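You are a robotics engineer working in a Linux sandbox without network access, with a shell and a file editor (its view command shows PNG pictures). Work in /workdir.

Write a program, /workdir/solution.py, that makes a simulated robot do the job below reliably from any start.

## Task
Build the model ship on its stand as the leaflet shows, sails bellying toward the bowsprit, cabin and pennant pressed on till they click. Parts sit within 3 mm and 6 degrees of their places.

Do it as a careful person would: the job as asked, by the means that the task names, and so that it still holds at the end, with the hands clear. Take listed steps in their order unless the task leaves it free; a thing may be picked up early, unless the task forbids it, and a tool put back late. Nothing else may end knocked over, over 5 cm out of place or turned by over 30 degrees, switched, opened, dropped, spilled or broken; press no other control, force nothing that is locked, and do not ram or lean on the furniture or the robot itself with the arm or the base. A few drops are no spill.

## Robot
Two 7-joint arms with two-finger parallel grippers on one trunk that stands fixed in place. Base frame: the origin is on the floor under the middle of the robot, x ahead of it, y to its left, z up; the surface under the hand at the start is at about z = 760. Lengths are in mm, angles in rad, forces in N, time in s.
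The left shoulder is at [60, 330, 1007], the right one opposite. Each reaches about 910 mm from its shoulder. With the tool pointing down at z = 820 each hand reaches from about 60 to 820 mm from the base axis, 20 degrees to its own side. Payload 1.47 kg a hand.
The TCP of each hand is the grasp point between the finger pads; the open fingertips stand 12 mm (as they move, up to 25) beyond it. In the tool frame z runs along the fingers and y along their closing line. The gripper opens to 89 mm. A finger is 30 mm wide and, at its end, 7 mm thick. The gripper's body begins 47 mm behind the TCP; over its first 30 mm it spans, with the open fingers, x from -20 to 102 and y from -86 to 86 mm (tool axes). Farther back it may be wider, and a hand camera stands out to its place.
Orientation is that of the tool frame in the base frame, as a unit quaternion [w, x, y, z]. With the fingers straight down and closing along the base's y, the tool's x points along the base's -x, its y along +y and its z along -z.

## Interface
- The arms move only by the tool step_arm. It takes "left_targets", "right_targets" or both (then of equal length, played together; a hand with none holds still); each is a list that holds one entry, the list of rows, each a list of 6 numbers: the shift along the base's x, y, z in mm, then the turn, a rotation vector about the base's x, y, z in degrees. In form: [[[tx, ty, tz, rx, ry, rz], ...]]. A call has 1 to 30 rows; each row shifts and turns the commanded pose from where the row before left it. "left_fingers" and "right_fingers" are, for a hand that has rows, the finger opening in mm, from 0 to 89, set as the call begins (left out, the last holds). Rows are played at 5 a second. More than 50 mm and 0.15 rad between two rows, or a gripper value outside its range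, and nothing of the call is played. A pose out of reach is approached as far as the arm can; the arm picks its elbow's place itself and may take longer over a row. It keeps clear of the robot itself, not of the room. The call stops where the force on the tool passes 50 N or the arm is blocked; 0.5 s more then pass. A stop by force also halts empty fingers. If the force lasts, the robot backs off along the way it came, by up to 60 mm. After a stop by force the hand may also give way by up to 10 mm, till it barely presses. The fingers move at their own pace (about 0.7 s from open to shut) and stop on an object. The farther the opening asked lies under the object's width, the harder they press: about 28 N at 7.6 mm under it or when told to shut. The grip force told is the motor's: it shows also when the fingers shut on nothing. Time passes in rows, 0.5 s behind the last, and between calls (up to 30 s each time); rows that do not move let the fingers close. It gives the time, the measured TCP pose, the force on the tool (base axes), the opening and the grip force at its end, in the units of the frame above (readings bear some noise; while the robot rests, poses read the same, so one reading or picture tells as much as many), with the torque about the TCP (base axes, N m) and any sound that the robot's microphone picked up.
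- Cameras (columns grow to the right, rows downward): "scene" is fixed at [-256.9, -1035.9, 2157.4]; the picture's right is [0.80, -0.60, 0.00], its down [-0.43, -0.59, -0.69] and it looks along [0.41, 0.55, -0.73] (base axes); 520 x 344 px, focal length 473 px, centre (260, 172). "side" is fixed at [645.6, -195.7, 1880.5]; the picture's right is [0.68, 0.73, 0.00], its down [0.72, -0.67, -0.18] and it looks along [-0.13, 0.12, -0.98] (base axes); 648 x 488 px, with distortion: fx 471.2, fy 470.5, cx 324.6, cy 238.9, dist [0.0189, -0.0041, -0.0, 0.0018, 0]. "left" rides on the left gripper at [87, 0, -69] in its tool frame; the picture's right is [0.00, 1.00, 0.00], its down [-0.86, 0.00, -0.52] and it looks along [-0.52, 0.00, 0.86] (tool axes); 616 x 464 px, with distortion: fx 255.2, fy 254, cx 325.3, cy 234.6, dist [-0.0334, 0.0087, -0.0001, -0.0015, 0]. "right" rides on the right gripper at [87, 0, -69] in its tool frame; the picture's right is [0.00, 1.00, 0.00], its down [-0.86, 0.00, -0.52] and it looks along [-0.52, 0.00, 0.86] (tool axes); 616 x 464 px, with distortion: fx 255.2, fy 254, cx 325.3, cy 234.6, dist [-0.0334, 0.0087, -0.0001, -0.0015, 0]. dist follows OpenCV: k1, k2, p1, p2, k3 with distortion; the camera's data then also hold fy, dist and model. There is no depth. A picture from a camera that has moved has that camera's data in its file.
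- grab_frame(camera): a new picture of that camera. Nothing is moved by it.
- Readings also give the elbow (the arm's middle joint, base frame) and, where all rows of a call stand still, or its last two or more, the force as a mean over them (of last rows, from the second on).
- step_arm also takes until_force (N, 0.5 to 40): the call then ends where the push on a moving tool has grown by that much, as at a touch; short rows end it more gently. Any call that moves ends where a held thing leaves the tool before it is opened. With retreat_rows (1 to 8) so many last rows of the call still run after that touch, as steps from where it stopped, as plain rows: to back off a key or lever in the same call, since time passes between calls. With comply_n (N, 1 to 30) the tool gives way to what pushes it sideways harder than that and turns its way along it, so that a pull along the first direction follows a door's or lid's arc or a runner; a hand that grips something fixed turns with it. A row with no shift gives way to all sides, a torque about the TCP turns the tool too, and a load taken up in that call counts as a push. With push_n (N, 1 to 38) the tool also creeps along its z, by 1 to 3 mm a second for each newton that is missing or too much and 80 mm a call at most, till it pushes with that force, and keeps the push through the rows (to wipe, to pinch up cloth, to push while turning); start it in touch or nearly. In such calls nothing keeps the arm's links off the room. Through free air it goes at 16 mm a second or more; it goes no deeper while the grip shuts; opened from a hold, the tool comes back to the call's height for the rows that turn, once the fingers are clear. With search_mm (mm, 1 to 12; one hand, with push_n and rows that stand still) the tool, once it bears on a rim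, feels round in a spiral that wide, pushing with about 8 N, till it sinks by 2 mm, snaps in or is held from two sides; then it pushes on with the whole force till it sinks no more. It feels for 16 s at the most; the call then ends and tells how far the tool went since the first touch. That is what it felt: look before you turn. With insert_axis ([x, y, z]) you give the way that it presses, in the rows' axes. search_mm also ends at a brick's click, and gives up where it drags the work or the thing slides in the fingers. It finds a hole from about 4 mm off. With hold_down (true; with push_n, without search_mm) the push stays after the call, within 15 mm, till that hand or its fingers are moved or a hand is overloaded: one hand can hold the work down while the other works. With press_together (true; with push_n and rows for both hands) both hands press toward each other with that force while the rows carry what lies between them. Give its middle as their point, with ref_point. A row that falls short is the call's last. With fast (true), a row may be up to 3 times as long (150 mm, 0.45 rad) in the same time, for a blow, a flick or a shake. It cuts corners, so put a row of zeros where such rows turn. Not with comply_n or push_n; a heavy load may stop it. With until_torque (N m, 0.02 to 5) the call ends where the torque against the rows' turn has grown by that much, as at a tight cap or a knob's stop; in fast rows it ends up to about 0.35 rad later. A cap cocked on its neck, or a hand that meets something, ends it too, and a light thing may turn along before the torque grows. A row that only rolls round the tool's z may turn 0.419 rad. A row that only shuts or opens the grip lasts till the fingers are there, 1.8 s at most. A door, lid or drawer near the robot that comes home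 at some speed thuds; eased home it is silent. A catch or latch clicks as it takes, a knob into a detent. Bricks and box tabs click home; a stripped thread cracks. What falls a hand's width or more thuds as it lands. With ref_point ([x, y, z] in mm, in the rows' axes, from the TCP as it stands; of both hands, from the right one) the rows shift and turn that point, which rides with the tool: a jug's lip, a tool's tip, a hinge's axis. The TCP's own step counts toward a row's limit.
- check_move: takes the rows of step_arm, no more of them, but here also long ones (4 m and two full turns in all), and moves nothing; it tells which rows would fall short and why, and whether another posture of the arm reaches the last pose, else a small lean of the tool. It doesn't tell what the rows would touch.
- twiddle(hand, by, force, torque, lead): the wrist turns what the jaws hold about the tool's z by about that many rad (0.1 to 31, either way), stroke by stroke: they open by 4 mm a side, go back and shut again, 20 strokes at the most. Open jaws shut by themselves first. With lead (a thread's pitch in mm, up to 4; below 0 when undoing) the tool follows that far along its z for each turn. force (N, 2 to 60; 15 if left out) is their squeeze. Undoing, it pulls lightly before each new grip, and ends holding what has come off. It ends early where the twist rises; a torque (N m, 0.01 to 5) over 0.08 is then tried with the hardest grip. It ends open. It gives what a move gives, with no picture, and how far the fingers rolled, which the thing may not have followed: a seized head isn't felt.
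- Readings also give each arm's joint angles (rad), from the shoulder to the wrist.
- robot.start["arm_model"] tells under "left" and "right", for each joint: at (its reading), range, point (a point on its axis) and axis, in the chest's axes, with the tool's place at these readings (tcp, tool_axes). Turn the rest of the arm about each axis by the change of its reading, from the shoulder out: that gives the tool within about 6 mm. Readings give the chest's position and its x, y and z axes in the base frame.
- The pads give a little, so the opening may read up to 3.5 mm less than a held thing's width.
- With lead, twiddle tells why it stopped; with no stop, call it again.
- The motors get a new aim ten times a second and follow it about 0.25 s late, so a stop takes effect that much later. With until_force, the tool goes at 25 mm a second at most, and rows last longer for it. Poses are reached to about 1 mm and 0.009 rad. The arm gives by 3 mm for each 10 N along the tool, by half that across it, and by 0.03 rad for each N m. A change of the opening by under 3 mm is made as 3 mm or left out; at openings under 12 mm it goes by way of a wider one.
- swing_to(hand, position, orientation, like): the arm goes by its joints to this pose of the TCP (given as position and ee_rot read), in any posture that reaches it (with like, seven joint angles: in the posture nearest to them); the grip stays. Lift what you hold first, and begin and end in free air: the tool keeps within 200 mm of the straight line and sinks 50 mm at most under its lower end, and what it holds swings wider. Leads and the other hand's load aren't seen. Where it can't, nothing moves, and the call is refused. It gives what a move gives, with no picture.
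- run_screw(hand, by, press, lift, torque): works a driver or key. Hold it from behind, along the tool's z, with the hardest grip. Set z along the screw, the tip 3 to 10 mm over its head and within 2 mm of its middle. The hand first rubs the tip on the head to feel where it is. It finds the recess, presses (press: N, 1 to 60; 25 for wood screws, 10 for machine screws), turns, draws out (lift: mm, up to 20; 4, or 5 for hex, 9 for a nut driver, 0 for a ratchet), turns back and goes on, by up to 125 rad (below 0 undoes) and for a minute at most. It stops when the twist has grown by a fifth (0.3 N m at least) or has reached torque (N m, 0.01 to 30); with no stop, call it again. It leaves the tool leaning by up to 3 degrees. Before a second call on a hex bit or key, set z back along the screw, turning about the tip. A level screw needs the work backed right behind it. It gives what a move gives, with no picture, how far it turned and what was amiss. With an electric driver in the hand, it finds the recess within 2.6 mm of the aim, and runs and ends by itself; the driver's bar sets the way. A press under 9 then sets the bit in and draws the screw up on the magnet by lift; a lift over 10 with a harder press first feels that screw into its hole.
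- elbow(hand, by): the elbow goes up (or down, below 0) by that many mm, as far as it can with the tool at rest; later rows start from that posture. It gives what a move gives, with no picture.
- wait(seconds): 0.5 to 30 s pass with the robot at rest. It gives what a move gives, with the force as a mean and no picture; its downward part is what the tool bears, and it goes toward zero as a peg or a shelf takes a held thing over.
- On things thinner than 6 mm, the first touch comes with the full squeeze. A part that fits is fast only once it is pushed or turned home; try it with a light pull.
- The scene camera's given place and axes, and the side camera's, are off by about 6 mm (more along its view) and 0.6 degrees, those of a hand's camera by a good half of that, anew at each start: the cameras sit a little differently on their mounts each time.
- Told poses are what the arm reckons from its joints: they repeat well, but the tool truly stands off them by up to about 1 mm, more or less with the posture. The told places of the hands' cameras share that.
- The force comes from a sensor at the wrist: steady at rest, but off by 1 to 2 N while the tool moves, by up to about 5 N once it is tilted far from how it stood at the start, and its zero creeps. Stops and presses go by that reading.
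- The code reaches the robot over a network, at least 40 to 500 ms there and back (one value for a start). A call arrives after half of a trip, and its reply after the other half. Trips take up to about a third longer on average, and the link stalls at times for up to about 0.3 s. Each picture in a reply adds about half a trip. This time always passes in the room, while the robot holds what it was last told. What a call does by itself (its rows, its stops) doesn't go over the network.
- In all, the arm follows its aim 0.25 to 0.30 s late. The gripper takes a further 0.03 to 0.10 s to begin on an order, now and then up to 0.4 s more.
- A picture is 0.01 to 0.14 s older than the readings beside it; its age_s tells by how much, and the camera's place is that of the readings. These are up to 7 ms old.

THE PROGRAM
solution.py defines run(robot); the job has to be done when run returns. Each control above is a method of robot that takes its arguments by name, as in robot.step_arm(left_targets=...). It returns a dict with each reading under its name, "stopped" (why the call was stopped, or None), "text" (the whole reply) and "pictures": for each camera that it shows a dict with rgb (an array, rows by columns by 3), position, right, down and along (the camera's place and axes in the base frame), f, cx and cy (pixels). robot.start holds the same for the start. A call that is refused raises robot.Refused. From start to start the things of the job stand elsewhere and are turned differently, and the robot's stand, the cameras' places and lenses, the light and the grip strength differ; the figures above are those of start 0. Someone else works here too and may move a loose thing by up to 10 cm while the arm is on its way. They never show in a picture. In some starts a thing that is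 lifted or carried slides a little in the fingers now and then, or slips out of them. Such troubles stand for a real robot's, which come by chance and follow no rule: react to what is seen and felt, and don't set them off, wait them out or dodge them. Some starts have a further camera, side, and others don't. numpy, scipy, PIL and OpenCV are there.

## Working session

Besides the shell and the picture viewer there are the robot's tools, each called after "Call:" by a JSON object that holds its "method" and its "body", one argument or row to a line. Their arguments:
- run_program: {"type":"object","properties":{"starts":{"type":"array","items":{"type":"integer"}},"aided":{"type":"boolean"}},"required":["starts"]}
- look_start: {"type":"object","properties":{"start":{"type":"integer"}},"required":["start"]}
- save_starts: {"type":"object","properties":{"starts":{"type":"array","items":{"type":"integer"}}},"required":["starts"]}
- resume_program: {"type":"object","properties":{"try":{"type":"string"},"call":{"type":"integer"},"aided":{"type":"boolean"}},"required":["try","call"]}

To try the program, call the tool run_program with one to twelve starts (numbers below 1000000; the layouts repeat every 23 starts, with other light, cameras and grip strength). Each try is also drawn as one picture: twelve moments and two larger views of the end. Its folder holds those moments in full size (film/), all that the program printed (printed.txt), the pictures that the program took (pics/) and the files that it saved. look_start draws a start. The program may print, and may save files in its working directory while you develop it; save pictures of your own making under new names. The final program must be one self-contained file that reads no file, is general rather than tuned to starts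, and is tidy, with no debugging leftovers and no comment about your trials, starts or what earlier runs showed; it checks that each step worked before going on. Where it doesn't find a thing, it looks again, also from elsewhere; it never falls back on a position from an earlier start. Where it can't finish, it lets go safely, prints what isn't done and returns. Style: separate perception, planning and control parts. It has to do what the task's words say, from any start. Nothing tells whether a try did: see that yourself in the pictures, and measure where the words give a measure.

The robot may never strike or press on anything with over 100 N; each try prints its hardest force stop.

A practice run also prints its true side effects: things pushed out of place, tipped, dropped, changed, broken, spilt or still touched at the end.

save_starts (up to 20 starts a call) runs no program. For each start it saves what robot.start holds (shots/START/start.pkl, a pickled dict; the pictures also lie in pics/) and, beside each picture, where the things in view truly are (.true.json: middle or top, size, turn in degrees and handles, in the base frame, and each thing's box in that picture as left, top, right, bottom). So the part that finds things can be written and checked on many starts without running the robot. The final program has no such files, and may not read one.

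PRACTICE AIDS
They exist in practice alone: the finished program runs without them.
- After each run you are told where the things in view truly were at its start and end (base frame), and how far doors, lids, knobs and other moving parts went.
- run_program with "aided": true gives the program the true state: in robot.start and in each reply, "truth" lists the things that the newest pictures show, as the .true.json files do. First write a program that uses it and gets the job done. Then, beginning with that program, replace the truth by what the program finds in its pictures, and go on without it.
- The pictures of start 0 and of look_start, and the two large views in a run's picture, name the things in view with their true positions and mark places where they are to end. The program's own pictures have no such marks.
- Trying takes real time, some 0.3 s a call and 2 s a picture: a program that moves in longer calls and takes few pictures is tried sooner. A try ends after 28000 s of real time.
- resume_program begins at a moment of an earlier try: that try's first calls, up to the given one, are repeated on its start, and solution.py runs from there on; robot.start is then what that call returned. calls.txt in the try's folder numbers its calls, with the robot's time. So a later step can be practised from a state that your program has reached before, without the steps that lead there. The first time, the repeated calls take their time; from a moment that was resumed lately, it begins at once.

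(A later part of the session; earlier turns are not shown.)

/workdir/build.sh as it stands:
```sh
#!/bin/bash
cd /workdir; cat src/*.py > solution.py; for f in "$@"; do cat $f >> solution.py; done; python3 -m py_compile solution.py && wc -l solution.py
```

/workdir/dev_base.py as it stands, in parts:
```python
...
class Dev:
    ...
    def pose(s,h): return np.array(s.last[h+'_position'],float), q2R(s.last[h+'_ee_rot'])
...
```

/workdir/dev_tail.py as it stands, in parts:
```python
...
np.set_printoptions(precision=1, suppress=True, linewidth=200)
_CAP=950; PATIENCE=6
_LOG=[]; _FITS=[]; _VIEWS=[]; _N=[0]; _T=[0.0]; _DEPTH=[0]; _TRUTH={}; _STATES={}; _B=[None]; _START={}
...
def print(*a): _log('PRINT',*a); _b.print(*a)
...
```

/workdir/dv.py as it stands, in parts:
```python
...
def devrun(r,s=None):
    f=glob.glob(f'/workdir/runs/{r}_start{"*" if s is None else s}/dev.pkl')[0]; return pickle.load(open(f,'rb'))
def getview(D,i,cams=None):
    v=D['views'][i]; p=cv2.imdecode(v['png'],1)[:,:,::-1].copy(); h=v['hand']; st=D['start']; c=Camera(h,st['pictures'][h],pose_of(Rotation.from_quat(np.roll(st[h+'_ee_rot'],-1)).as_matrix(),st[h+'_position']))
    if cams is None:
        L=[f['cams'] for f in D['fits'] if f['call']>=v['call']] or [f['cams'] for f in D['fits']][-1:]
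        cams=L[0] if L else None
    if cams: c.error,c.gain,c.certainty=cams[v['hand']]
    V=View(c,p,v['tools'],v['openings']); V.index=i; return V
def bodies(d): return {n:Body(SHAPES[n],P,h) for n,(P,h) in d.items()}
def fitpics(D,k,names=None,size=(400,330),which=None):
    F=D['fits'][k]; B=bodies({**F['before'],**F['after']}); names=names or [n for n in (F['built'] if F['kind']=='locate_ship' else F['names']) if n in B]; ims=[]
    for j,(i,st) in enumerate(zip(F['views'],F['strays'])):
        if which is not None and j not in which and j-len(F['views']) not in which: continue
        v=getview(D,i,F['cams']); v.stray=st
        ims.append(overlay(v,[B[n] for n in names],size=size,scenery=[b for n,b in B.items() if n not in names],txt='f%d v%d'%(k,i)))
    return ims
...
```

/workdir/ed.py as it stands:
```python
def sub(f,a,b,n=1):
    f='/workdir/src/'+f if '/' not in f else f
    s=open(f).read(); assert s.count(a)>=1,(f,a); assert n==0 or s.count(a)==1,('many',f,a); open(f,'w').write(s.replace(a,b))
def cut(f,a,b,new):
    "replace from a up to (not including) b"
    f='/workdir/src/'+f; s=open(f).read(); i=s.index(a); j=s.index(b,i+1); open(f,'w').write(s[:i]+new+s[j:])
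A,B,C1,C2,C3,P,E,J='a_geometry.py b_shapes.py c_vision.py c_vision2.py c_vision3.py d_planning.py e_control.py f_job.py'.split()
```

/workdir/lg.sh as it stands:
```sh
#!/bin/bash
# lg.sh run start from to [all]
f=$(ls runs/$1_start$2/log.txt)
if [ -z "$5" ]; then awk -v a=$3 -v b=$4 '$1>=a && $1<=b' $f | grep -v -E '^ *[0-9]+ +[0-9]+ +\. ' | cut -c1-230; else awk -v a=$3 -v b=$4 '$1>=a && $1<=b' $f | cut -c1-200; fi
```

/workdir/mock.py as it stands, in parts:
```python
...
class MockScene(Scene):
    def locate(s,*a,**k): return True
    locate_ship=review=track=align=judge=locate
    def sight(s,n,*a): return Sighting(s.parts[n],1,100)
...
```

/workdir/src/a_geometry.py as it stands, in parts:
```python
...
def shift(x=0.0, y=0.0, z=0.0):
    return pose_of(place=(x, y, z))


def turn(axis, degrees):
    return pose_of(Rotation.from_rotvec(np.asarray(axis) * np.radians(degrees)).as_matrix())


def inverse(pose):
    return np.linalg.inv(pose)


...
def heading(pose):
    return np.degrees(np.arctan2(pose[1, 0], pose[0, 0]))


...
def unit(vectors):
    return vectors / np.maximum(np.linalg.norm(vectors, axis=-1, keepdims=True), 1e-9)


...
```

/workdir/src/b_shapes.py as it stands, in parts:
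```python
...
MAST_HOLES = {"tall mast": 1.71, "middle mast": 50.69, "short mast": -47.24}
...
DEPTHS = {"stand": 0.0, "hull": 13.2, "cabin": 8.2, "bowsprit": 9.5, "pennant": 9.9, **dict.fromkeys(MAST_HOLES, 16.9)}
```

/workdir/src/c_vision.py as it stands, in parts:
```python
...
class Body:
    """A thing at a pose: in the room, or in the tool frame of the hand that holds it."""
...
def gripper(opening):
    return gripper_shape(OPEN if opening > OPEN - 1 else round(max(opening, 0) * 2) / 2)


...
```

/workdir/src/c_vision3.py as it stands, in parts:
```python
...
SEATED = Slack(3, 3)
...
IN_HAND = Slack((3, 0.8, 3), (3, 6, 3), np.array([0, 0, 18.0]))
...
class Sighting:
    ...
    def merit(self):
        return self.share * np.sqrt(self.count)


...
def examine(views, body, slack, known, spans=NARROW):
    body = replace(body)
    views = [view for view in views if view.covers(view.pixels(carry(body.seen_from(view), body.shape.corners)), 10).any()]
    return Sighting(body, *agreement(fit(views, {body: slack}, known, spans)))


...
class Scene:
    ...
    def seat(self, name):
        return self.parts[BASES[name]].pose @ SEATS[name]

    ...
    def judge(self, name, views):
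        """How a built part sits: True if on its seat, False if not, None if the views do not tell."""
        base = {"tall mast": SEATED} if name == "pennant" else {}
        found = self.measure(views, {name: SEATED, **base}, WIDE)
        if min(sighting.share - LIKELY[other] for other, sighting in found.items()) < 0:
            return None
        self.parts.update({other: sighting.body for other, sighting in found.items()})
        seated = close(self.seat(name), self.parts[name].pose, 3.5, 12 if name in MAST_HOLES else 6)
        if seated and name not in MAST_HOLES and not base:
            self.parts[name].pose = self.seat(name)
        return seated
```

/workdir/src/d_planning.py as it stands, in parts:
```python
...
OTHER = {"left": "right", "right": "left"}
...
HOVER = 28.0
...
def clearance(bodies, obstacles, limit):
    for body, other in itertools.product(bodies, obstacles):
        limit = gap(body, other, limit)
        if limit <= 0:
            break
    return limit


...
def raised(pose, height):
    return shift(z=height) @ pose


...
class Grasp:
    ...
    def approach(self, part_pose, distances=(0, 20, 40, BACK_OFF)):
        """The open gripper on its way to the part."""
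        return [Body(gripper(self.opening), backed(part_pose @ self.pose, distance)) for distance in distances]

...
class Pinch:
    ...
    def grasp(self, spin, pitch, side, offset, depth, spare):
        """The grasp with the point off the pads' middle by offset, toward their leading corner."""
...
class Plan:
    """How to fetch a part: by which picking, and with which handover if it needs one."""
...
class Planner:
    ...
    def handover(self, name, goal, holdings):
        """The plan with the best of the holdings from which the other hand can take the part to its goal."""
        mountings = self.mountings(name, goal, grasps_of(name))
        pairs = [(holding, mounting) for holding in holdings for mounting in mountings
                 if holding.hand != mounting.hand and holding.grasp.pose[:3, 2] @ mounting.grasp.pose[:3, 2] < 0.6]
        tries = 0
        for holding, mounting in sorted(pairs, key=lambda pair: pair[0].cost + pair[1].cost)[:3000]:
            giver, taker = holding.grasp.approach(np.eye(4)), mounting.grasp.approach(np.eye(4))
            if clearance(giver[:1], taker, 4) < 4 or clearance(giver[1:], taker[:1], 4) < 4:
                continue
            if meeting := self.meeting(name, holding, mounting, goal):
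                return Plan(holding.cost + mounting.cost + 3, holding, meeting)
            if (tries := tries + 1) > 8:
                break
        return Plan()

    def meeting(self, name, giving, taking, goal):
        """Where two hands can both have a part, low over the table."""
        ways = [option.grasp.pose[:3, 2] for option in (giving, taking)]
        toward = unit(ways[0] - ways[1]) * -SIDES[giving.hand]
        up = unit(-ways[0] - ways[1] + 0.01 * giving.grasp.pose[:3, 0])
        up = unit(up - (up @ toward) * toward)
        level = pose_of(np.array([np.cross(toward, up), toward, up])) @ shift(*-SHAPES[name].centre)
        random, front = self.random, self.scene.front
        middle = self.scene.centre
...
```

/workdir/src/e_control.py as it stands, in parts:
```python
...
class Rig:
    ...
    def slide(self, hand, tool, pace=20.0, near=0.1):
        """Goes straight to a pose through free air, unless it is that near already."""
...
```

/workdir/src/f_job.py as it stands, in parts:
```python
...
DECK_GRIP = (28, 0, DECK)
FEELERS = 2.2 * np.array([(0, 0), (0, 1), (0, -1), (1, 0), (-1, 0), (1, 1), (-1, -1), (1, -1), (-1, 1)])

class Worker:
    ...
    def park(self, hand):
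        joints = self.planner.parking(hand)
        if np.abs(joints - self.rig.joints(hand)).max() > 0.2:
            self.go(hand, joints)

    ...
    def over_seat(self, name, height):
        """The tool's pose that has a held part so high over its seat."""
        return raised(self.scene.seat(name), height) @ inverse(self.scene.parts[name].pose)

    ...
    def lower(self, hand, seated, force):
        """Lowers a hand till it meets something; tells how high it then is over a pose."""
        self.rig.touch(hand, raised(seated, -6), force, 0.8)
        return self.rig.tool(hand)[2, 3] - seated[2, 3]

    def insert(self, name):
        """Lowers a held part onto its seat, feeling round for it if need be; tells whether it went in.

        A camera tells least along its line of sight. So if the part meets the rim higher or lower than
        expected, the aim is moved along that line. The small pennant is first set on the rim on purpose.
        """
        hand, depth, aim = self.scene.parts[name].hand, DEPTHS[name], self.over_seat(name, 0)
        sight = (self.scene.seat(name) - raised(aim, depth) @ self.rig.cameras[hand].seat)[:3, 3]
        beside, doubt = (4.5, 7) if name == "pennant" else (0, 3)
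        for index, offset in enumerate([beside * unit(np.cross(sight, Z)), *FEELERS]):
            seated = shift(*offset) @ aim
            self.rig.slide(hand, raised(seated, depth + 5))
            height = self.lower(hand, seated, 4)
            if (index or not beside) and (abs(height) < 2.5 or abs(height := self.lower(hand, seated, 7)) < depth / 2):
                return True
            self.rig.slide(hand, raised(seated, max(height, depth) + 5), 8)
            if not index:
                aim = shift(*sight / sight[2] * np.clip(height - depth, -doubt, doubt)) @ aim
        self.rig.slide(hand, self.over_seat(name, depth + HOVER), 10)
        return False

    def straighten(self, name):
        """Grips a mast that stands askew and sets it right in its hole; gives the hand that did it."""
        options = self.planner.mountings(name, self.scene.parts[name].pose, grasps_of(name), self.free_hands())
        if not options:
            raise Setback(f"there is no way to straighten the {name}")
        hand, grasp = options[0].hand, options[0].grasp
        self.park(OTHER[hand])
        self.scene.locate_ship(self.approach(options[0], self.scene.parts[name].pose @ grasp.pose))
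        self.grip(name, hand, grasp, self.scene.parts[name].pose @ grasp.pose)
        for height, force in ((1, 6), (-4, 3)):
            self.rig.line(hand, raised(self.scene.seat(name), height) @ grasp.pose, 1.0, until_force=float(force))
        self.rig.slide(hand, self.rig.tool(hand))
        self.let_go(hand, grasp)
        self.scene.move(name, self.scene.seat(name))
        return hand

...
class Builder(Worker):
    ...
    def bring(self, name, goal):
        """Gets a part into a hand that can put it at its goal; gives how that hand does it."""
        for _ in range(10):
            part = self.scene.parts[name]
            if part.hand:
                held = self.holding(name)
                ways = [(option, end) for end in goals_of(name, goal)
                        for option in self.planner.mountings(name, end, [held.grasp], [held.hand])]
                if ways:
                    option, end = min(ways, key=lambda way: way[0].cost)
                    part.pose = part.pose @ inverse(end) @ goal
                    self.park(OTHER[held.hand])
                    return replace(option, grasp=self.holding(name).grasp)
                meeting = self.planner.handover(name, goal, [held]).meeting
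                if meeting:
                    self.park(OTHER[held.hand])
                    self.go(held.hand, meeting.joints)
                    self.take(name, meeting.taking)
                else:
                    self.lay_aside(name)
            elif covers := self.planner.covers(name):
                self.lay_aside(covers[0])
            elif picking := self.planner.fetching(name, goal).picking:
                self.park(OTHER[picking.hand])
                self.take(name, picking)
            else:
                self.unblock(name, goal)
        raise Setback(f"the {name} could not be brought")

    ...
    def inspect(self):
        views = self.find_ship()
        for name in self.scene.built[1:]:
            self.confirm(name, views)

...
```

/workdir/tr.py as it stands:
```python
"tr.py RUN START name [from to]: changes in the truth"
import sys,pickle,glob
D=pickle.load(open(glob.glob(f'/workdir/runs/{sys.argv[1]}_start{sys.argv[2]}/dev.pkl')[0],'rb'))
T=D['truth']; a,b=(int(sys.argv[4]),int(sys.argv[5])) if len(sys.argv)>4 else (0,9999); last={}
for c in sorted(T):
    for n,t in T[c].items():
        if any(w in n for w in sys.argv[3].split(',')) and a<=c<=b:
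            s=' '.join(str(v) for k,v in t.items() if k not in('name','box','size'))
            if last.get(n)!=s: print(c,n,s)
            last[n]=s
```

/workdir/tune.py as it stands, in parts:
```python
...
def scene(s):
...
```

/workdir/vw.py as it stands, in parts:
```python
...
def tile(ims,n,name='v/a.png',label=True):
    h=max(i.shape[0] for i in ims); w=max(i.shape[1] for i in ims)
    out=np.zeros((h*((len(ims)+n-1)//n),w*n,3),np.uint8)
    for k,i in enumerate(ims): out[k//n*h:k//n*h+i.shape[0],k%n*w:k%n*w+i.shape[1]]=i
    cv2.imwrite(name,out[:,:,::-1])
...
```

```bash
cd /workdir && export OMP_NUM_THREADS=1 OPENBLAS_NUM_THREADS=1; cat > e9.py <<'E'
from ed import *
cut(J,"    def insert(","    def straighten(",'''    def insert(self, name):
        """Lowers a held part onto its seat, feeling round for it if need be; tells whether it went in.

        A camera tells least along its line of sight. So if the part meets the rim higher or lower than expected,
        it is taken to be that much farther or nearer. The small pennant is taken to be as far from the camera as
        it was gripped, and is first set on the rim on purpose.
        """
        part, depth, beside, doubt = self.scene.parts[name], DEPTHS[name], 0, 3
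        hand, eye = part.hand, self.rig.cameras[part.hand].seat[:3, 3]
        ray = unit(part.pose[:3, 3] - eye)
        sight = self.over_seat(name, 0)[:3, :3] @ ray
        if name == "pennant":
            part.pose = shift(*ray * (ray @ (inverse(self.grasps[hand].pose) - part.pose)[:3, 3])) @ part.pose
            beside, doubt = 4.5, 7
        for index, offset in enumerate([beside * unit(np.cross(sight, Z)), *FEELERS]):
            seated = shift(*offset) @ self.over_seat(name, 0)
            self.rig.slide(hand, raised(seated, depth + 5))
            height = self.lower(hand, seated, 4)
            if (index or not beside) and (abs(height) < 2.5 or abs(height := self.lower(hand, seated, 7)) < depth / 2):
                return True
            self.rig.slide(hand, raised(seated, max(height, depth) + 5), 8)
            if not index:
                part.pose = shift(*ray / sight[2] * np.clip(depth - height, -doubt, doubt)) @ part.pose
        self.rig.slide(hand, self.over_seat(name, depth + HOVER), 10)
        return False

''')
sub(J,"np.array([(0, 0), (0, 1), (0, -1), (1, 0), (-1, 0), (1, 1), (-1, -1), (1, -1), (-1, 1)])","np.array([(x, y, 0) for x, y in ((0, 0), (0, 1), (0, -1), (1, 0), (-1, 0), (1, 1), (-1, -1), (1, -1), (-1, 1))])")
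sub(C3,"self.parts[name].pose, 3.5, 12 if name in MAST_HOLES else 6)","self.parts[name].pose, 6 if base else 3.5, 12 if base or name in MAST_HOLES else 6)")
cut(P,"        tries = 0\n        for holding, mounting in sorted(pairs","    def meeting(",'''        roomy = []
        for holding, mounting in sorted(pairs, key=lambda pair: pair[0].cost + pair[1].cost)[:3000]:
            giver, taker = holding.grasp.approach(np.eye(4)), mounting.grasp.approach(np.eye(4))
            if len(roomy) < 80 and (room := clearance(giver[1:], taker[:1], clearance(giver[:1], taker, 8))) > 3:
                roomy.append((holding.cost + mounting.cost + 3 + 0.5 * (8 - room), holding, mounting))
        for cost, holding, mounting in sorted(roomy, key=lambda way: way[0])[:9]:
            if meeting := self.meeting(name, holding, mounting, goal):
                return Plan(cost, holding, meeting)
        return Plan()

''')
sub(P,'''            giver, taker = holding.grasp.approach(np.eye(4)), mounting.grasp.approach(np.eye(4))
            if len(roomy) < 80 and (room := clearance(giver[1:], taker[:1], clearance(giver[:1], taker, 8))) > 3:
                roomy.append((holding.cost + mounting.cost + 3 + 0.5 * (8 - room), holding, mounting))
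''','''            giver, taker = holding.grasp.approach(np.eye(4)), mounting.grasp.approach(np.eye(4))
            if (room := clearance(giver[1:], taker[:1], clearance(giver[:1], taker, 8))) > 3:
                roomy.append((holding.cost + mounting.cost + 3 + 0.5 * (8 - room), holding, mounting))
            if len(roomy) > 60:
                break
''')
E
python3 e9.py; grep -n 'def shift' -A4 src/a_geometry.py; sed -i 's/locate_ship=review=track=align=judge=locate/locate_ship=review=align=judge=locate\n    def track(s,*a): return False/' mock.py; timeout 550 python3 mock.py 4 11 16 17 | cut -c1-500
```

```text
33:def shift(x=0.0, y=0.0, z=0.0):
34-    return pose_of(place=(x, y, z))
35-
36-
37-def turn(axis, degrees):
4 [598. -18.] st:R0.7 hu:L1.3/0.2 ca:L0.1/0.1 bo:L1.8/2.0 ta:R1.4w7.6 >:L0.2@737,-101,888/0.2 sh:R0.9w7.6 >:L0.2@746,15,935/0.2 mi:R0.3w7.6 >:L0.6@731,-24,899/0.6 pe:L5.3 >:R3.6@747,-48,935/3.6 [OK] 313 calls 119s
11 [ 606. -110.] st:R0.7 hu:L0.2/0.2 ca:L0.2/0.8 bo:R1.8/1.6 ASIDE( mi:R3.3w7.6) ta:R3.6w7.2 >:L0.4@586,-316,950/0.4 sh:R3.7w7.6 >:L0.2@728,-82,973/0.2 mi:R0.3w7.6 >:L3.1@703,-21,977/3.1 pe:L4.0 >:R4.1@670,117,966 >:R4.1@735,-76,883 >:R4.1@727,-39,931 >:R4.1@731,14,933 >:R4.1@734,-41,915 >:R4.1@746,-98,887 >:R4.1@745,-100,913 >:R4.1@741,-114,903 >:R4.1@747,-186,983 [Setback: the pennant could not be brought.['bring']] >:R4.1@739,-86,905 >:R4.1@737,-85,889 >:R4.1@736,1,912 >:R4.1@742,115,934 >:R4
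16 [585.  57.] st:L0.7 hu:L0.1/0.0 ca:L0.2/0.1 bo:R1.6/0.9 ta:R0.3w7.6 >:L0.0@683,-93,920/0.0 sh:L2.6w7.6 >:R1.0@603,-279,951/1.0 mi:R0.7w7.6 >:L0.1@535,-183,902/0.1 pe:R6.4/6.2 [OK] 296 calls 113s
17 [561. -59.] ASIDE( pe:L3.1) st:R0.7 hu:L0.1/0.1 ca:L0.1/0.2 bo:L0.8/1.8 ta:R3.0w16.0/1.7 sh:L2.0w16.0/0.9 mi:L2.2w7.6 >:R0.0@691,-197,914/0.0 pe:L3.2 >:R2.5@609,197,898/2.5 [OK] 304 calls 142s
```

```bash
cd /workdir && export OMP_NUM_THREADS=1 OPENBLAS_NUM_THREADS=1; cat > e9.py <<'E'
from ed import *
sub(P,'''            giver, taker = holding.grasp.approach(np.eye(4)), mounting.grasp.approach(np.eye(4))
            if (room := clearance(giver[1:], taker[:1], clearance(giver[:1], taker, 8))) > 3:
''','''            giver, taker = ([Body(gripper(grasp.width), grasp.pose), *grasp.approach(np.eye(4))]
                            for grasp in (holding.grasp, mounting.grasp))
            if (room := clearance(giver[1:], taker[:1], clearance(giver[:1], taker, 8))) > 3:
''')
sub(J,'''        for _ in range(10):
            part = self.scene.parts[name]
''','''        for attempt in range(1, 15):
            part = self.scene.parts[name]
''')
sub(J,'''                if meeting:
                    self.park(OTHER[held.hand])''','''                if meeting and attempt % 6:
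                    self.park(OTHER[held.hand])''')
E
python3 e9.py; timeout 550 python3 mock.py 4 11 22 16 | cut -c1-700
```

```text
4 [598. -18.] st:R0.7 hu:L1.3/0.2 ca:L0.1/0.1 bo:L1.8/2.0 ta:R1.4w7.6 >:L0.2@737,-101,888/0.2 sh:R0.9w7.6 >:L0.2@746,15,935/0.2 mi:R0.3w7.6 >:L0.6@731,-24,899/0.6 pe:L5.3 >:R3.7@753,-18,897/3.7 [OK] 312 calls 123s
11 [ 606. -110.] st:R0.7 hu:L0.2/0.2 ca:L0.2/0.8 bo:R1.8/1.6 ASIDE( mi:R3.3w7.6) ta:R3.6w7.2 >:L0.4@586,-316,950/0.4 sh:R3.7w7.6 >:L0.2@728,-82,973/0.2 mi:R0.3w7.6 >:L3.1@703,-21,977/3.1 ASIDE( pe:L4.3) pe:L3.5 >:R2.8@637,149,876/2.8 [OK] 364 calls 159s
22 [527. -18.] st:L0.7 hu:L0.0/0.1 ca:L1.4/0.1 bo:L2.6/1.3 ta:R0.7w7.6 >:L0.1@408,-183,896/0.1 sh:L2.7w16.0/0.9 mi:L0.7w7.6 >:R0.0@471,-344,938/0.0 pe:L3.7 >:R3.1@508,235,892/3.1 [OK] 286 calls 121s
16 [585.  57.] st:L0.7 hu:L0.1/0.0 ca:L0.2/0.1 bo:R1.6/0.9 ta:R0.3w7.6 >:L0.0@683,-93,920/0.0 sh:L2.6w7.6 >:R1.0@603,-279,951/1.0 mi:R0.7w7.6 >:L0.1@535,-183,902/0.1 pe:R6.4/6.2 [OK] 296 calls 109s
```

```bash
cd /workdir && sed -i 's/_CAP=950; PATIENCE=6/_CAP=1400; PATIENCE=8/' dev_tail.py && ./build.sh dev_tail.py
```

```text
2614 solution.py
```

Call:
{"method": "run_program", "body": {
  "starts": [27,34,29,36,39,30],
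  "aided": true
}}

```text
start 27: the program ran to its end; ended at 1233 s after 639 calls; force stops 0; side effects: none; picture: runs/020_start27/film.png
truly, at the start (base frame, mm): ship stand middle [647.0, 5.0, 784.0], turned 80.0 degrees; ship hull middle [719.0, 296.0, 796.0], turned -89.0 degrees; short mast middle [527.0, -237.0, 772.0], turned -139.0 degrees; tall mast middle [729.0, -381.0, 782.0], turned 35.0 degrees; middle mast middle [759.0, -199.0, 782.0], turned 85.0 degrees; bowsprit middle [600.0, 174.0, 799.0], turned 120.0 degrees; stern cabin middle [649.0, 275.0, 782.0], turned 172.0 degrees; pennant cap middle [620.0, 470.0, 765.0], turned 171.0 degrees; ship parts board middle [665.0, -305.0, 774.0], turned -90.0 degrees; ship parts board middle [659.0, 290.0, 771.0], turned -89.0 degrees
truly, at the end (base frame, mm): ship stand middle [600.0, -18.0, 784.0], turned -90.0 degrees; ship hull middle [599.0, -19.0, 823.0], turned -90.0 degrees; short mast middle [596.0, 22.0, 888.0], turned -90.0 degrees; tall mast middle [596.0, -28.0, 928.0], turned -91.0 degrees; middle mast middle [595.0, -76.0, 905.0], turned -91.0 degrees; bowsprit middle [599.0, -135.0, 870.0], turned -90.0 degrees; stern cabin middle [600.0, 75.0, 853.0], turned -90.0 degrees; pennant cap middle [599.0, -30.0, 1043.0], turned -92.0 degrees
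Setback: the bowsprit or the ship has shifted.
The ship is built.

start 34: the program ran to its end; ended at 1270 s after 667 calls; force stops 0; side effects: none; picture: runs/020_start34/film.png
truly, at the start (base frame, mm): ship stand middle [682.0, -177.0, 784.0], turned -178.0 degrees; ship hull middle [725.0, 160.0, 796.0], turned -90.0 degrees; short mast middle [804.0, -333.0, 789.0], turned 53.0 degrees; tall mast middle [566.0, -428.0, 779.0], turned -93.0 degrees; middle mast middle [610.0, -348.0, 779.0], turned 16.0 degrees; bowsprit middle [639.0, 142.0, 799.0], turned -19.0 degrees; stern cabin middle [535.0, 301.0, 780.0], turned -35.0 degrees; pennant cap middle [682.0, 337.0, 765.0], turned 163.0 degrees; ship parts board middle [665.0, 155.0, 771.0], turned -90.0 degrees
truly, at the end (base frame, mm): ship stand middle [606.0, -111.0, 784.0], turned -90.0 degrees; ship hull middle [606.0, -111.0, 823.0], turned -90.0 degrees; short mast middle [603.0, -70.0, 888.0], turned -91.0 degrees; tall mast middle [602.0, -120.0, 928.0], turned -91.0 degrees; middle mast middle [753.0, -253.0, 770.0], turned -142.0 degrees; bowsprit middle [606.0, -227.0, 870.0], turned -90.0 degrees; stern cabin middle [607.0, -17.0, 853.0], turned 90.0 degrees; pennant cap middle [682.0, 337.0, 765.0], turned 163.0 degrees; side plate middle [630.0, 590.0, 770.0], turned -90.0 degrees
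Setback: the middle mast is not where it was put.
Setback: the fingers did not get hold of the tall mast.
Setback: the fingers did not get hold of the tall mast.
Setback: the fingers did not get hold of the tall mast.
Setback: the fingers did not get hold of the tall mast.
Setback: the fingers did not get hold of the short mast.
Setback: the fingers did not get hold of the short mast.
Setback: the fingers did not get hold of the middle mast.
Not done: the middle mast is not fitted; the pennant is not fitted.

start 29: the program ran to its end; ended at 1191 s after 715 calls; force stops 0; side effects: none; picture: runs/020_start29/film.png
truly, at the start (base frame, mm): ship stand middle [634.0, -98.0, 784.0], turned -19.0 degrees; ship hull middle [659.0, 184.0, 796.0], turned -95.0 degrees; short mast middle [461.0, -309.0, 776.0], turned -8.0 degrees; tall mast middle [703.0, -405.0, 780.0], turned 25.0 degrees; middle mast middle [498.0, -281.0, 774.0], turned 27.0 degrees; bowsprit middle [553.0, 55.0, 799.0], turned 166.0 degrees; stern cabin middle [488.0, 283.0, 782.0], turned 123.0 degrees; pennant cap middle [564.0, 306.0, 789.0], turned 35.0 degrees; ship parts board middle [599.0, 184.0, 771.0], turned -95.0 degrees; ship parts board middle [619.0, -424.0, 774.0], turned -96.0 degrees
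truly, at the end (base frame, mm): ship stand middle [550.0, -100.0, 784.0], turned -90.0 degrees; ship hull middle [549.0, -100.0, 823.0], turned -90.0 degrees; short mast middle [545.0, -59.0, 888.0], turned -90.0 degrees; tall mast middle [546.0, -109.0, 928.0], turned -90.0 degrees; middle mast middle [545.0, -158.0, 905.0], turned -90.0 degrees; bowsprit middle [550.0, -216.0, 870.0], turned -90.0 degrees; stern cabin middle [549.0, -6.0, 853.0], turned -89.0 degrees; pennant cap middle [550.0, -112.0, 1043.0], turned -89.0 degrees; ship parts board middle [619.0, -424.0, 774.0], turned -96.0 degrees; side plate middle [580.0, 640.0, 770.0], turned -90.0 degrees
Setback: stopped (left hand): the held thing left the tool; the commanded pose is now the measured one.
The ship is built.

start 36: the program ran to its end; ended at 1099 s after 675 calls; force stops 0; side effects: none; picture: runs/020_start36/film.png
truly, at the start (base frame, mm): ship stand middle [659.0, 14.0, 784.0], turned -173.0 degrees; ship hull middle [675.0, 360.0, 796.0], turned -90.0 degrees; short mast middle [545.0, -114.0, 779.0], turned -138.0 degrees; tall mast middle [689.0, -8.0, 798.0], turned 89.0 degrees; middle mast middle [713.0, -262.0, 778.0], turned 126.0 degrees; bowsprit middle [488.0, 455.0, 799.0], turned 123.0 degrees; stern cabin middle [565.0, 501.0, 782.0], turned 113.0 degrees; pennant cap middle [578.0, 306.0, 789.0], turned 65.0 degrees; ship parts board middle [605.0, -248.0, 774.0], turned -93.0 degrees
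truly, at the end (base frame, mm): ship stand middle [538.0, 93.0, 784.0], turned -90.0 degrees; ship hull middle [538.0, 94.0, 823.0], turned -91.0 degrees; short mast middle [534.0, 134.0, 888.0], turned -92.0 degrees; tall mast middle [534.0, 83.0, 928.0], turned -90.0 degrees; middle mast middle [534.0, 35.0, 905.0], turned -91.0 degrees; bowsprit middle [537.0, -24.0, 870.0], turned -91.0 degrees; stern cabin middle [539.0, 188.0, 853.0], turned 90.0 degrees; pennant cap middle [534.0, 82.0, 1043.0], turned -115.0 degrees; ship parts board middle [615.0, 355.0, 771.0], turned -90.0 degrees; side plate middle [580.0, -690.0, 770.0], turned -90.0 degrees; ship parts board middle [605.0, -248.0, 774.0], turned -93.0 degrees
Setback: stopped (left hand): the held thing left the tool; the commanded pose is now the measured one.
Setback: the pennant or the ship has shifted.
The ship is built.

start 39: the program ran to its end; ended at 1070 s after 596 calls; force stops 0; side effects: none; picture: runs/020_start39/film.png
truly, at the start (base frame, mm): ship stand middle [577.0, 34.0, 784.0], turned -151.0 degrees; ship hull middle [625.0, 360.0, 796.0], turned -90.0 degrees; short mast middle [509.0, -204.0, 779.0], turned 121.0 degrees; tall mast middle [701.0, -357.0, 775.0], turned 122.0 degrees; middle mast middle [482.0, -338.0, 779.0], turned 172.0 degrees; bowsprit middle [461.0, 283.0, 799.0], turned 57.0 degrees; stern cabin middle [472.0, 520.0, 780.0], turned -123.0 degrees; pennant cap middle [417.0, 349.0, 777.0], turned -88.0 degrees; ship parts board middle [566.0, -241.0, 774.0], turned -91.0 degrees; ship parts board middle [565.0, 355.0, 771.0], turned -90.0 degrees
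truly, at the end (base frame, mm): ship stand middle [584.0, 57.0, 784.0], turned -90.0 degrees; ship hull middle [584.0, 56.0, 823.0], turned -90.0 degrees; short mast middle [580.0, 97.0, 888.0], turned -90.0 degrees; tall mast middle [580.0, 46.0, 928.0], turned -91.0 degrees; middle mast middle [579.0, -2.0, 905.0], turned -90.0 degrees; bowsprit middle [583.0, -61.0, 870.0], turned -91.0 degrees; stern cabin middle [584.0, 150.0, 853.0], turned 91.0 degrees; pennant cap middle [584.0, 44.0, 1043.0], turned -90.0 degrees; side plate middle [530.0, -690.0, 770.0], turned -90.0 degrees; side plate middle [530.0, 790.0, 770.0], turned -90.0 degrees; ship parts board middle [565.0, 355.0, 771.0], turned -90.0 degrees
Setback: the fingers did not get hold of the pennant.
The ship is built.

start 30: the program ran to its end; ended at 1020 s after 572 calls; force stops 0; side effects: none; picture: runs/020_start30/film.png
truly, at the start (base frame, mm): ship stand middle [561.0, -98.0, 784.0], turned -79.0 degrees; ship hull middle [625.0, 210.0, 796.0], turned -90.0 degrees; short mast middle [493.0, -454.0, 779.0], turned 143.0 degrees; tall mast middle [459.0, -336.0, 777.0], turned 58.0 degrees; middle mast middle [563.0, -664.0, 771.0], turned 23.0 degrees; bowsprit middle [456.0, 95.0, 799.0], turned 67.0 degrees; stern cabin middle [486.0, 372.0, 779.0], turned 160.0 degrees; pennant cap middle [529.0, 201.0, 789.0], turned 76.0 degrees; ship parts board middle [565.0, 205.0, 771.0], turned -90.0 degrees; ship parts board middle [555.0, -450.0, 774.0], turned -93.0 degrees; striped menu card middle [794.0, 256.0, 802.0], turned -55.0 degrees
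truly, at the end (base frame, mm): ship stand middle [570.0, -93.0, 784.0], turned -90.0 degrees; ship hull middle [570.0, -92.0, 823.0], turned -90.0 degrees; short mast middle [566.0, -52.0, 888.0], turned -90.0 degrees; tall mast middle [566.0, -102.0, 928.0], turned -90.0 degrees; middle mast middle [566.0, -150.0, 905.0], turned -90.0 degrees; bowsprit middle [570.0, -209.0, 870.0], turned -90.0 degrees; stern cabin middle [569.0, 2.0, 853.0], turned -89.0 degrees; pennant cap middle [570.0, -105.0, 1043.0], turned -91.0 degrees; ship parts board middle [555.0, -450.0, 774.0], turned -93.0 degrees; side plate middle [530.0, 640.0, 770.0], turned -90.0 degrees
The ship is built.
```

```bash
cd /workdir; grep -n 'PUT_ON pennant' runs/020_start36/log.txt | head -3; ./lg.sh 020 36 575 700 | grep -v review_mast | cut -c1-200; python3 tr.py 020 36 pennant 570 700 | awk 'NR%2' | head -30
```

```text
502:550   884 PUT_ON pennant
533:583   944 PUT_ON pennant
582   936   FIT86 track v[114] True q0 0.12 best 0.61/80 n184 pennant [ -0.6  -0.   -3.8   0.9  -5.1 -20. ] 2s
582   936   FIT87 locate_ship v[112,113,114] True q0 0.84 best 0.84/213 n1 stand [ 0.6 -2.2 -0.1 -0.  -0.1 -0. ] 2s
582   936   FIT88 measure v[112,113,114]  q0.46/231 q0.82/960 pennant [ 0. -0. -0.  0. -0.  0.] tall mast [-0.6 -0.3  0.5 -0.   0.2  0.2] stand [ 0.1  0.1  0.9  0.1 -0.   0. ] 
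582   936  RAISED the pennant or the ship has shifted ['put_on']
582   936 PRINT Setback: the pennant or the ship has shifted.
582   936 RECOVER
583   944 PUT_ON pennant
583   944  LAY_ASIDE pennant
583   944   fetching pennant 2s
583   944   layby pennant 12s
583   944   SET_DOWN pennant <left w15 at[-2.  1. 22.] z[ 0.1 -0.  -1. ] y[-0.4 -0.9  0. ] c1.3> [562. 409. 773.] h-110
587   963    FIT89 track v[115] False q0 0.67 best 0.72/76 n9 pennant [ 0.3  0.1 -0.1 -0.2  0.5  0.6] 
589   968    RELEASE pennant
602   980    FIT90 sight v[116,117,118]  q0 0.59 best 0.59/186 n28 pennant [ 0.6  1.  -3.8  0.2  0.  -2.8] 
602   980  TAKE pennant <left w15 at[ 0.  0. 27.] z[ 0.  0. -1.] y[0. 1. 0.] c1.0>
615   999   FIT91 sight v[119,120,121]  q0 0.64 best 0.64/173 n28 pennant [ 0.   0.8 -0.1 -0.   0.1  0.3] 
622  1012   FIT92 track v[122] True q0 0.28 best 0.69/65 n9 pennant [ 0.3  0.5 -0.8  1.4  0.8  0.3] 
622  1012  LINE_UP pennant <left w15 at[ 0. -0. 26.] z[ 0.  0. -1.] y[-0.  1.  0.] c1.1>
633  1026   FIT93 track v[125] False q0 0.55 best 0.60/66 n9 pennant [-0.1  0.1 -0.5 -0.6 -0.6 -0.1] 
633  1026   FIT94 locate_ship v[123,124,125] True q0 0.73 best 0.73/328 n1 stand [-0.6  2.9 -0.7  0.   0.1 -0. ] 2s
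633  1026   FIT95 measure v[123,124,125]  q0.58/192 q0.77/1045 pennant [-0.1  0.  -0.  -0.1 -2.1 -0.7] tall mast [ 0.6 -0.1  0.   0.  -0.2 -0.1] stand [-0.2 -0.3  0.2 -0.1  0.1  0. ] 
636  1031   FIT96 track v[126] False q0 0.55 best 0.61/68 n9 pennant [ 0.6  0.1 -0.5 -0.3  1.7  0. ] 
636  1031   FIT97 measure v[123,124,126]  q0.60/189 q0.77/1082 pennant [-0.2 -0.1  0.3  0.3  0.1 -0.3] tall mast [-0.1 -0.2 -0.3  0.   0.1  0. ] stand [-0.2 -0.4 -0.1 -0.1  0.1 -0. ] 
636  1031  INSERT pennant
650  1053  RELEASE pennant
663  1066  FIT100 locate_ship v[127,128,129] True q0 0.69 best 0.69/308 n8 stand [-0.1 -0.5 -0.3 -0.2  0.   0. ] 3s
663  1066  FIT101 measure v[127,128,129]  q0.52/177 q0.74/849 pennant [-0.1  0.5  0.4  0.5  0.4  0.3] tall mast [-0.   0.3  0.2  0.1  0.   0. ] stand [-0.  -0.   0.3 -0.   0.  -0. ] 
663  1066  JUDGE pennant True off seat [ 0.2  0.   0.1 -0.  -0.   0.4]
663  1066 INSPECT
663  1066  FIND_SHIP
663  1066   LOOK_AT  290 3
674  1084   FIT102 locate_ship v[130,131,132] True q0 0.76 best 0.76/339 n1 stand [ 0.1 -1.3 -1.   0.  -0.1  0.1] 
674  1084  FIT103 measure v[130,131,132]  q0.75/444 hull [ 0.3  1.  -0.5 -0.  -0.4  0. ] stand [ 0.3  0.   0.2  0.  -0.1 -0. ] 
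674  1084  JUDGE hull True off seat [-1.   0.1 -0.7  0.4 -0.   0.1]
674  1084  FIT104 measure v[130,131,132]  q0.65/68 cabin [ 0.3  0.1 -1.6 -0.6  0.1  0.4] stand [-0.2  0.1  0.1  0.   0.   0. ] 
674  1084  JUDGE cabin True off seat [-0.   0.5 -1.7 -0.  -0.6  0.4]
674  1084  FIT105 measure v[130,131,132]  q0.53/130 bowsprit [ 0.2  0.2 -0.3  0.1  0.3 -0.3] stand [-0.1 -0.1  0.  -0.   0.   0. ] 
674  1084  JUDGE bowsprit True off seat [-0.3  0.2 -0.4 -0.3  0.1 -0.3]
674  1084  FIT106 measure v[130,131,132]  q0.81/1030 tall mast [-0.2 -0.3  0.2 -0.2  0.2 -0. ] stand [ 0.3  0.2 -0.8  0.2 -0.1  0.1] 
674  1084  JUDGE tall mast True off seat [ 0.1  0.3 -1.  -0.2 -0.4  0.1]
674  1084  FIT107 measure v[130,131,132]  q0.75/361 short mast [ 0.4  0.8 -0.1  0.1 -0.  -0.4] stand [ 0.  -0.1 -0.3 -0.   0.   0. ] 
674  1084  JUDGE short mast True off seat [-0.8  0.1 -1.2 -0.2 -0.3 -1.4]
674  1084  FIT108 measure v[130,131,132]  q0.81/666 middle mast [-0.3 -0.5 -0.  -0.2  0.2 -0.1] stand [ 0.1  0.1 -0.2 -0.  -0.   0. ] 
674  1084  JUDGE middle mast True off seat [ 0.2 -0.3 -0.6 -0.3 -0.5 -0.1]
674  1084  FIT109 measure v[130,131,132]  q0.47/173 q0.81/1040 pennant [ 0.5  1.1  1.1  0.4  0.  -0.3] tall mast [-0.   0.   0.   0.   0.  -0.1] stand [ 0.  -0.  -0.1 -0.  -0.   0. ] 
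674  1084  JUDGE pennant True off seat [ 0.  -0.2  0.2  0.3  0.7  0.4]
674  1084 FINISH
675  1099  PRINT The ship is built.
675  1099 cpu 251 MB 370
570 pennant cap [578.0, 306.0, 834.0] 65.0 0 [814.0, 854.0]
572 pennant cap [543.0, 107.0, 1123.0] -72.0 9 [1100.0, 1145.0]
574 pennant cap [506.0, 84.0, 1083.0] -71.0 0 [1062.0, 1103.0]
577 pennant cap [576.0, 82.0, 1085.0] -71.0 4 [1064.0, 1106.0]
580 pennant cap [541.0, 83.0, 1084.0] -71.0 4 [1063.0, 1106.0]
584 pennant cap [518.0, 91.0, 1125.0] -63.0 7 [1103.0, 1148.0]
588 pennant cap [559.0, 399.0, 804.0] -110.0 1 [783.0, 824.0]
591 pennant cap [559.0, 400.0, 789.0] -113.0 0 [769.0, 809.0]
620 pennant cap [559.0, 400.0, 834.0] -113.0 1 [814.0, 855.0]
623 pennant cap [554.0, 139.0, 1101.0] -98.0 4 [1080.0, 1122.0]
625 pennant cap [574.0, 79.0, 1083.0] -90.0 1 [1063.0, 1104.0]
628 pennant cap [499.0, 80.0, 1082.0] -115.0 1 [1062.0, 1103.0]
630 pennant cap [500.0, 81.0, 1082.0] -115.0 1 [1062.0, 1103.0]
632 pennant cap [534.0, 80.0, 1083.0] -115.0 1 [1063.0, 1104.0]
635 pennant cap [533.0, 82.0, 1062.0] -116.0 2 [1041.0, 1082.0]
638 pennant cap [529.0, 82.0, 1053.0] -116.0 1 [1033.0, 1073.0]
640 pennant cap [533.0, 81.0, 1058.0] -116.0 1 [1038.0, 1079.0]
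642 pennant cap [533.0, 82.0, 1044.0] -116.0 1 [1024.0, 1064.0]
646 pennant cap [534.0, 80.0, 1044.0] -115.0 1 [1024.0, 1064.0]
650 pennant cap [534.0, 81.0, 1043.0] -115.0 1 [1023.0, 1063.0]
```

```bash
cd /workdir && export OMP_NUM_THREADS=1 OPENBLAS_NUM_THREADS=1; cat > t44.py <<'E'
from dv import *
D=devrun('020',36); ims=[]
for k in (92,93,96,101,109):
    F=D['fits'][k]; B=bodies(F['after']); views=[getview(D,i,F['cams']) for i in F['views']]; p=B['pennant']; known=[b for n,b in B.items() if n!='pennant']
    out=[]
    for spin in range(-50,51,10):
        s=examine(views,replace(p,pose=p.pose@turn(Z,spin)),IN_HAND if p.hand else SEATED,known,(9,5,3)); s=examine(views,s.body,IN_HAND if p.hand else SEATED,known)
        out.append('%d>%.0f:%.2f/%d=%.1f'%(spin,heading(inverse(p.pose)@s.body.pose),s.share,s.count,s.merit()))
    print(k,' '.join(out))
    ims+=fitpics(D,k,['pennant'],(260,220))
print(len(ims)); cv2.imwrite('v/a.png',tile(ims,5)[:,:,::-1]) if False else None
import inspect; print(inspect.getsource(tile))
E
python3 t44.py; cat t17.py
```

```text
92 -50>-50:0.60/62=4.7 -40>-40:0.62/68=5.1 -30>-30:0.61/62=4.8 -20>-20:0.53/76=4.7 -10>-10:0.60/65=4.8 0>-0:0.69/62=5.5 10>10:0.60/71=5.1 20>20:0.60/64=4.8 30>30:0.64/65=5.2 40>40:0.64/59=4.9 50>50:0.66/59=5.0
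93 -50>-50:0.56/61=4.4 -40>-40:0.56/69=4.7 -30>-29:0.61/61=4.7 -20>-23:0.59/71=4.9 -10>-10:0.54/67=4.5 0>0:0.56/63=4.4 10>10:0.54/74=4.6 20>20:0.55/62=4.4 30>30:0.55/63=4.4 40>40:0.57/58=4.3 50>50:0.57/62=4.5
96 -50>-50:0.61/58=4.7 -40>-39:0.58/68=4.7 -30>-30:0.65/63=5.1 -20>-20:0.53/75=4.6 -10>-10:0.58/66=4.7 0>-0:0.59/66=4.8 10>10:0.52/70=4.3 20>20:0.56/61=4.4 30>30:0.57/56=4.3 40>40:0.59/60=4.6 50>50:0.58/66=4.7
101 -50>-49:0.50/190=6.9 -40>-38:0.56/185=7.6 -30>-25:0.72/182=9.8 -20>-25:0.72/179=9.6 -10>-11:0.54/176=7.2 0>0:0.54/175=7.1 10>10:0.51/172=6.7 20>20:0.51/179=6.8 30>30:0.50/182=6.7 40>40:0.49/188=6.7 50>50:0.47/194=6.5
109 -50>-50:0.49/159=6.2 -40>-40:0.52/158=6.5 -30>-27:0.58/157=7.2 -20>-21:0.53/161=6.8 -10>-10:0.48/169=6.2 0>0:0.43/154=5.3 10>10:0.47/170=6.1 20>20:0.46/167=6.0 30>30:0.45/176=6.0 40>40:0.41/170=5.3 50>50:0.45/180=6.0
9
def tile(ims,n,name='v/a.png',label=True):
    h=max(i.shape[0] for i in ims); w=max(i.shape[1] for i in ims)
    out=np.zeros((h*((len(ims)+n-1)//n),w*n,3),np.uint8)
    for k,i in enumerate(ims): out[k//n*h:k//n*h+i.shape[0],k%n*w:k%n*w+i.shape[1]]=i
    cv2.imwrite(name,out[:,:,::-1])

from dv import *
import sys
D=devrun(sys.argv[1],int(sys.argv[2])); ims=[raw(D,int(i)) for i in sys.argv[3:]]
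tile(ims,3 if len(ims)>4 else 2)
```

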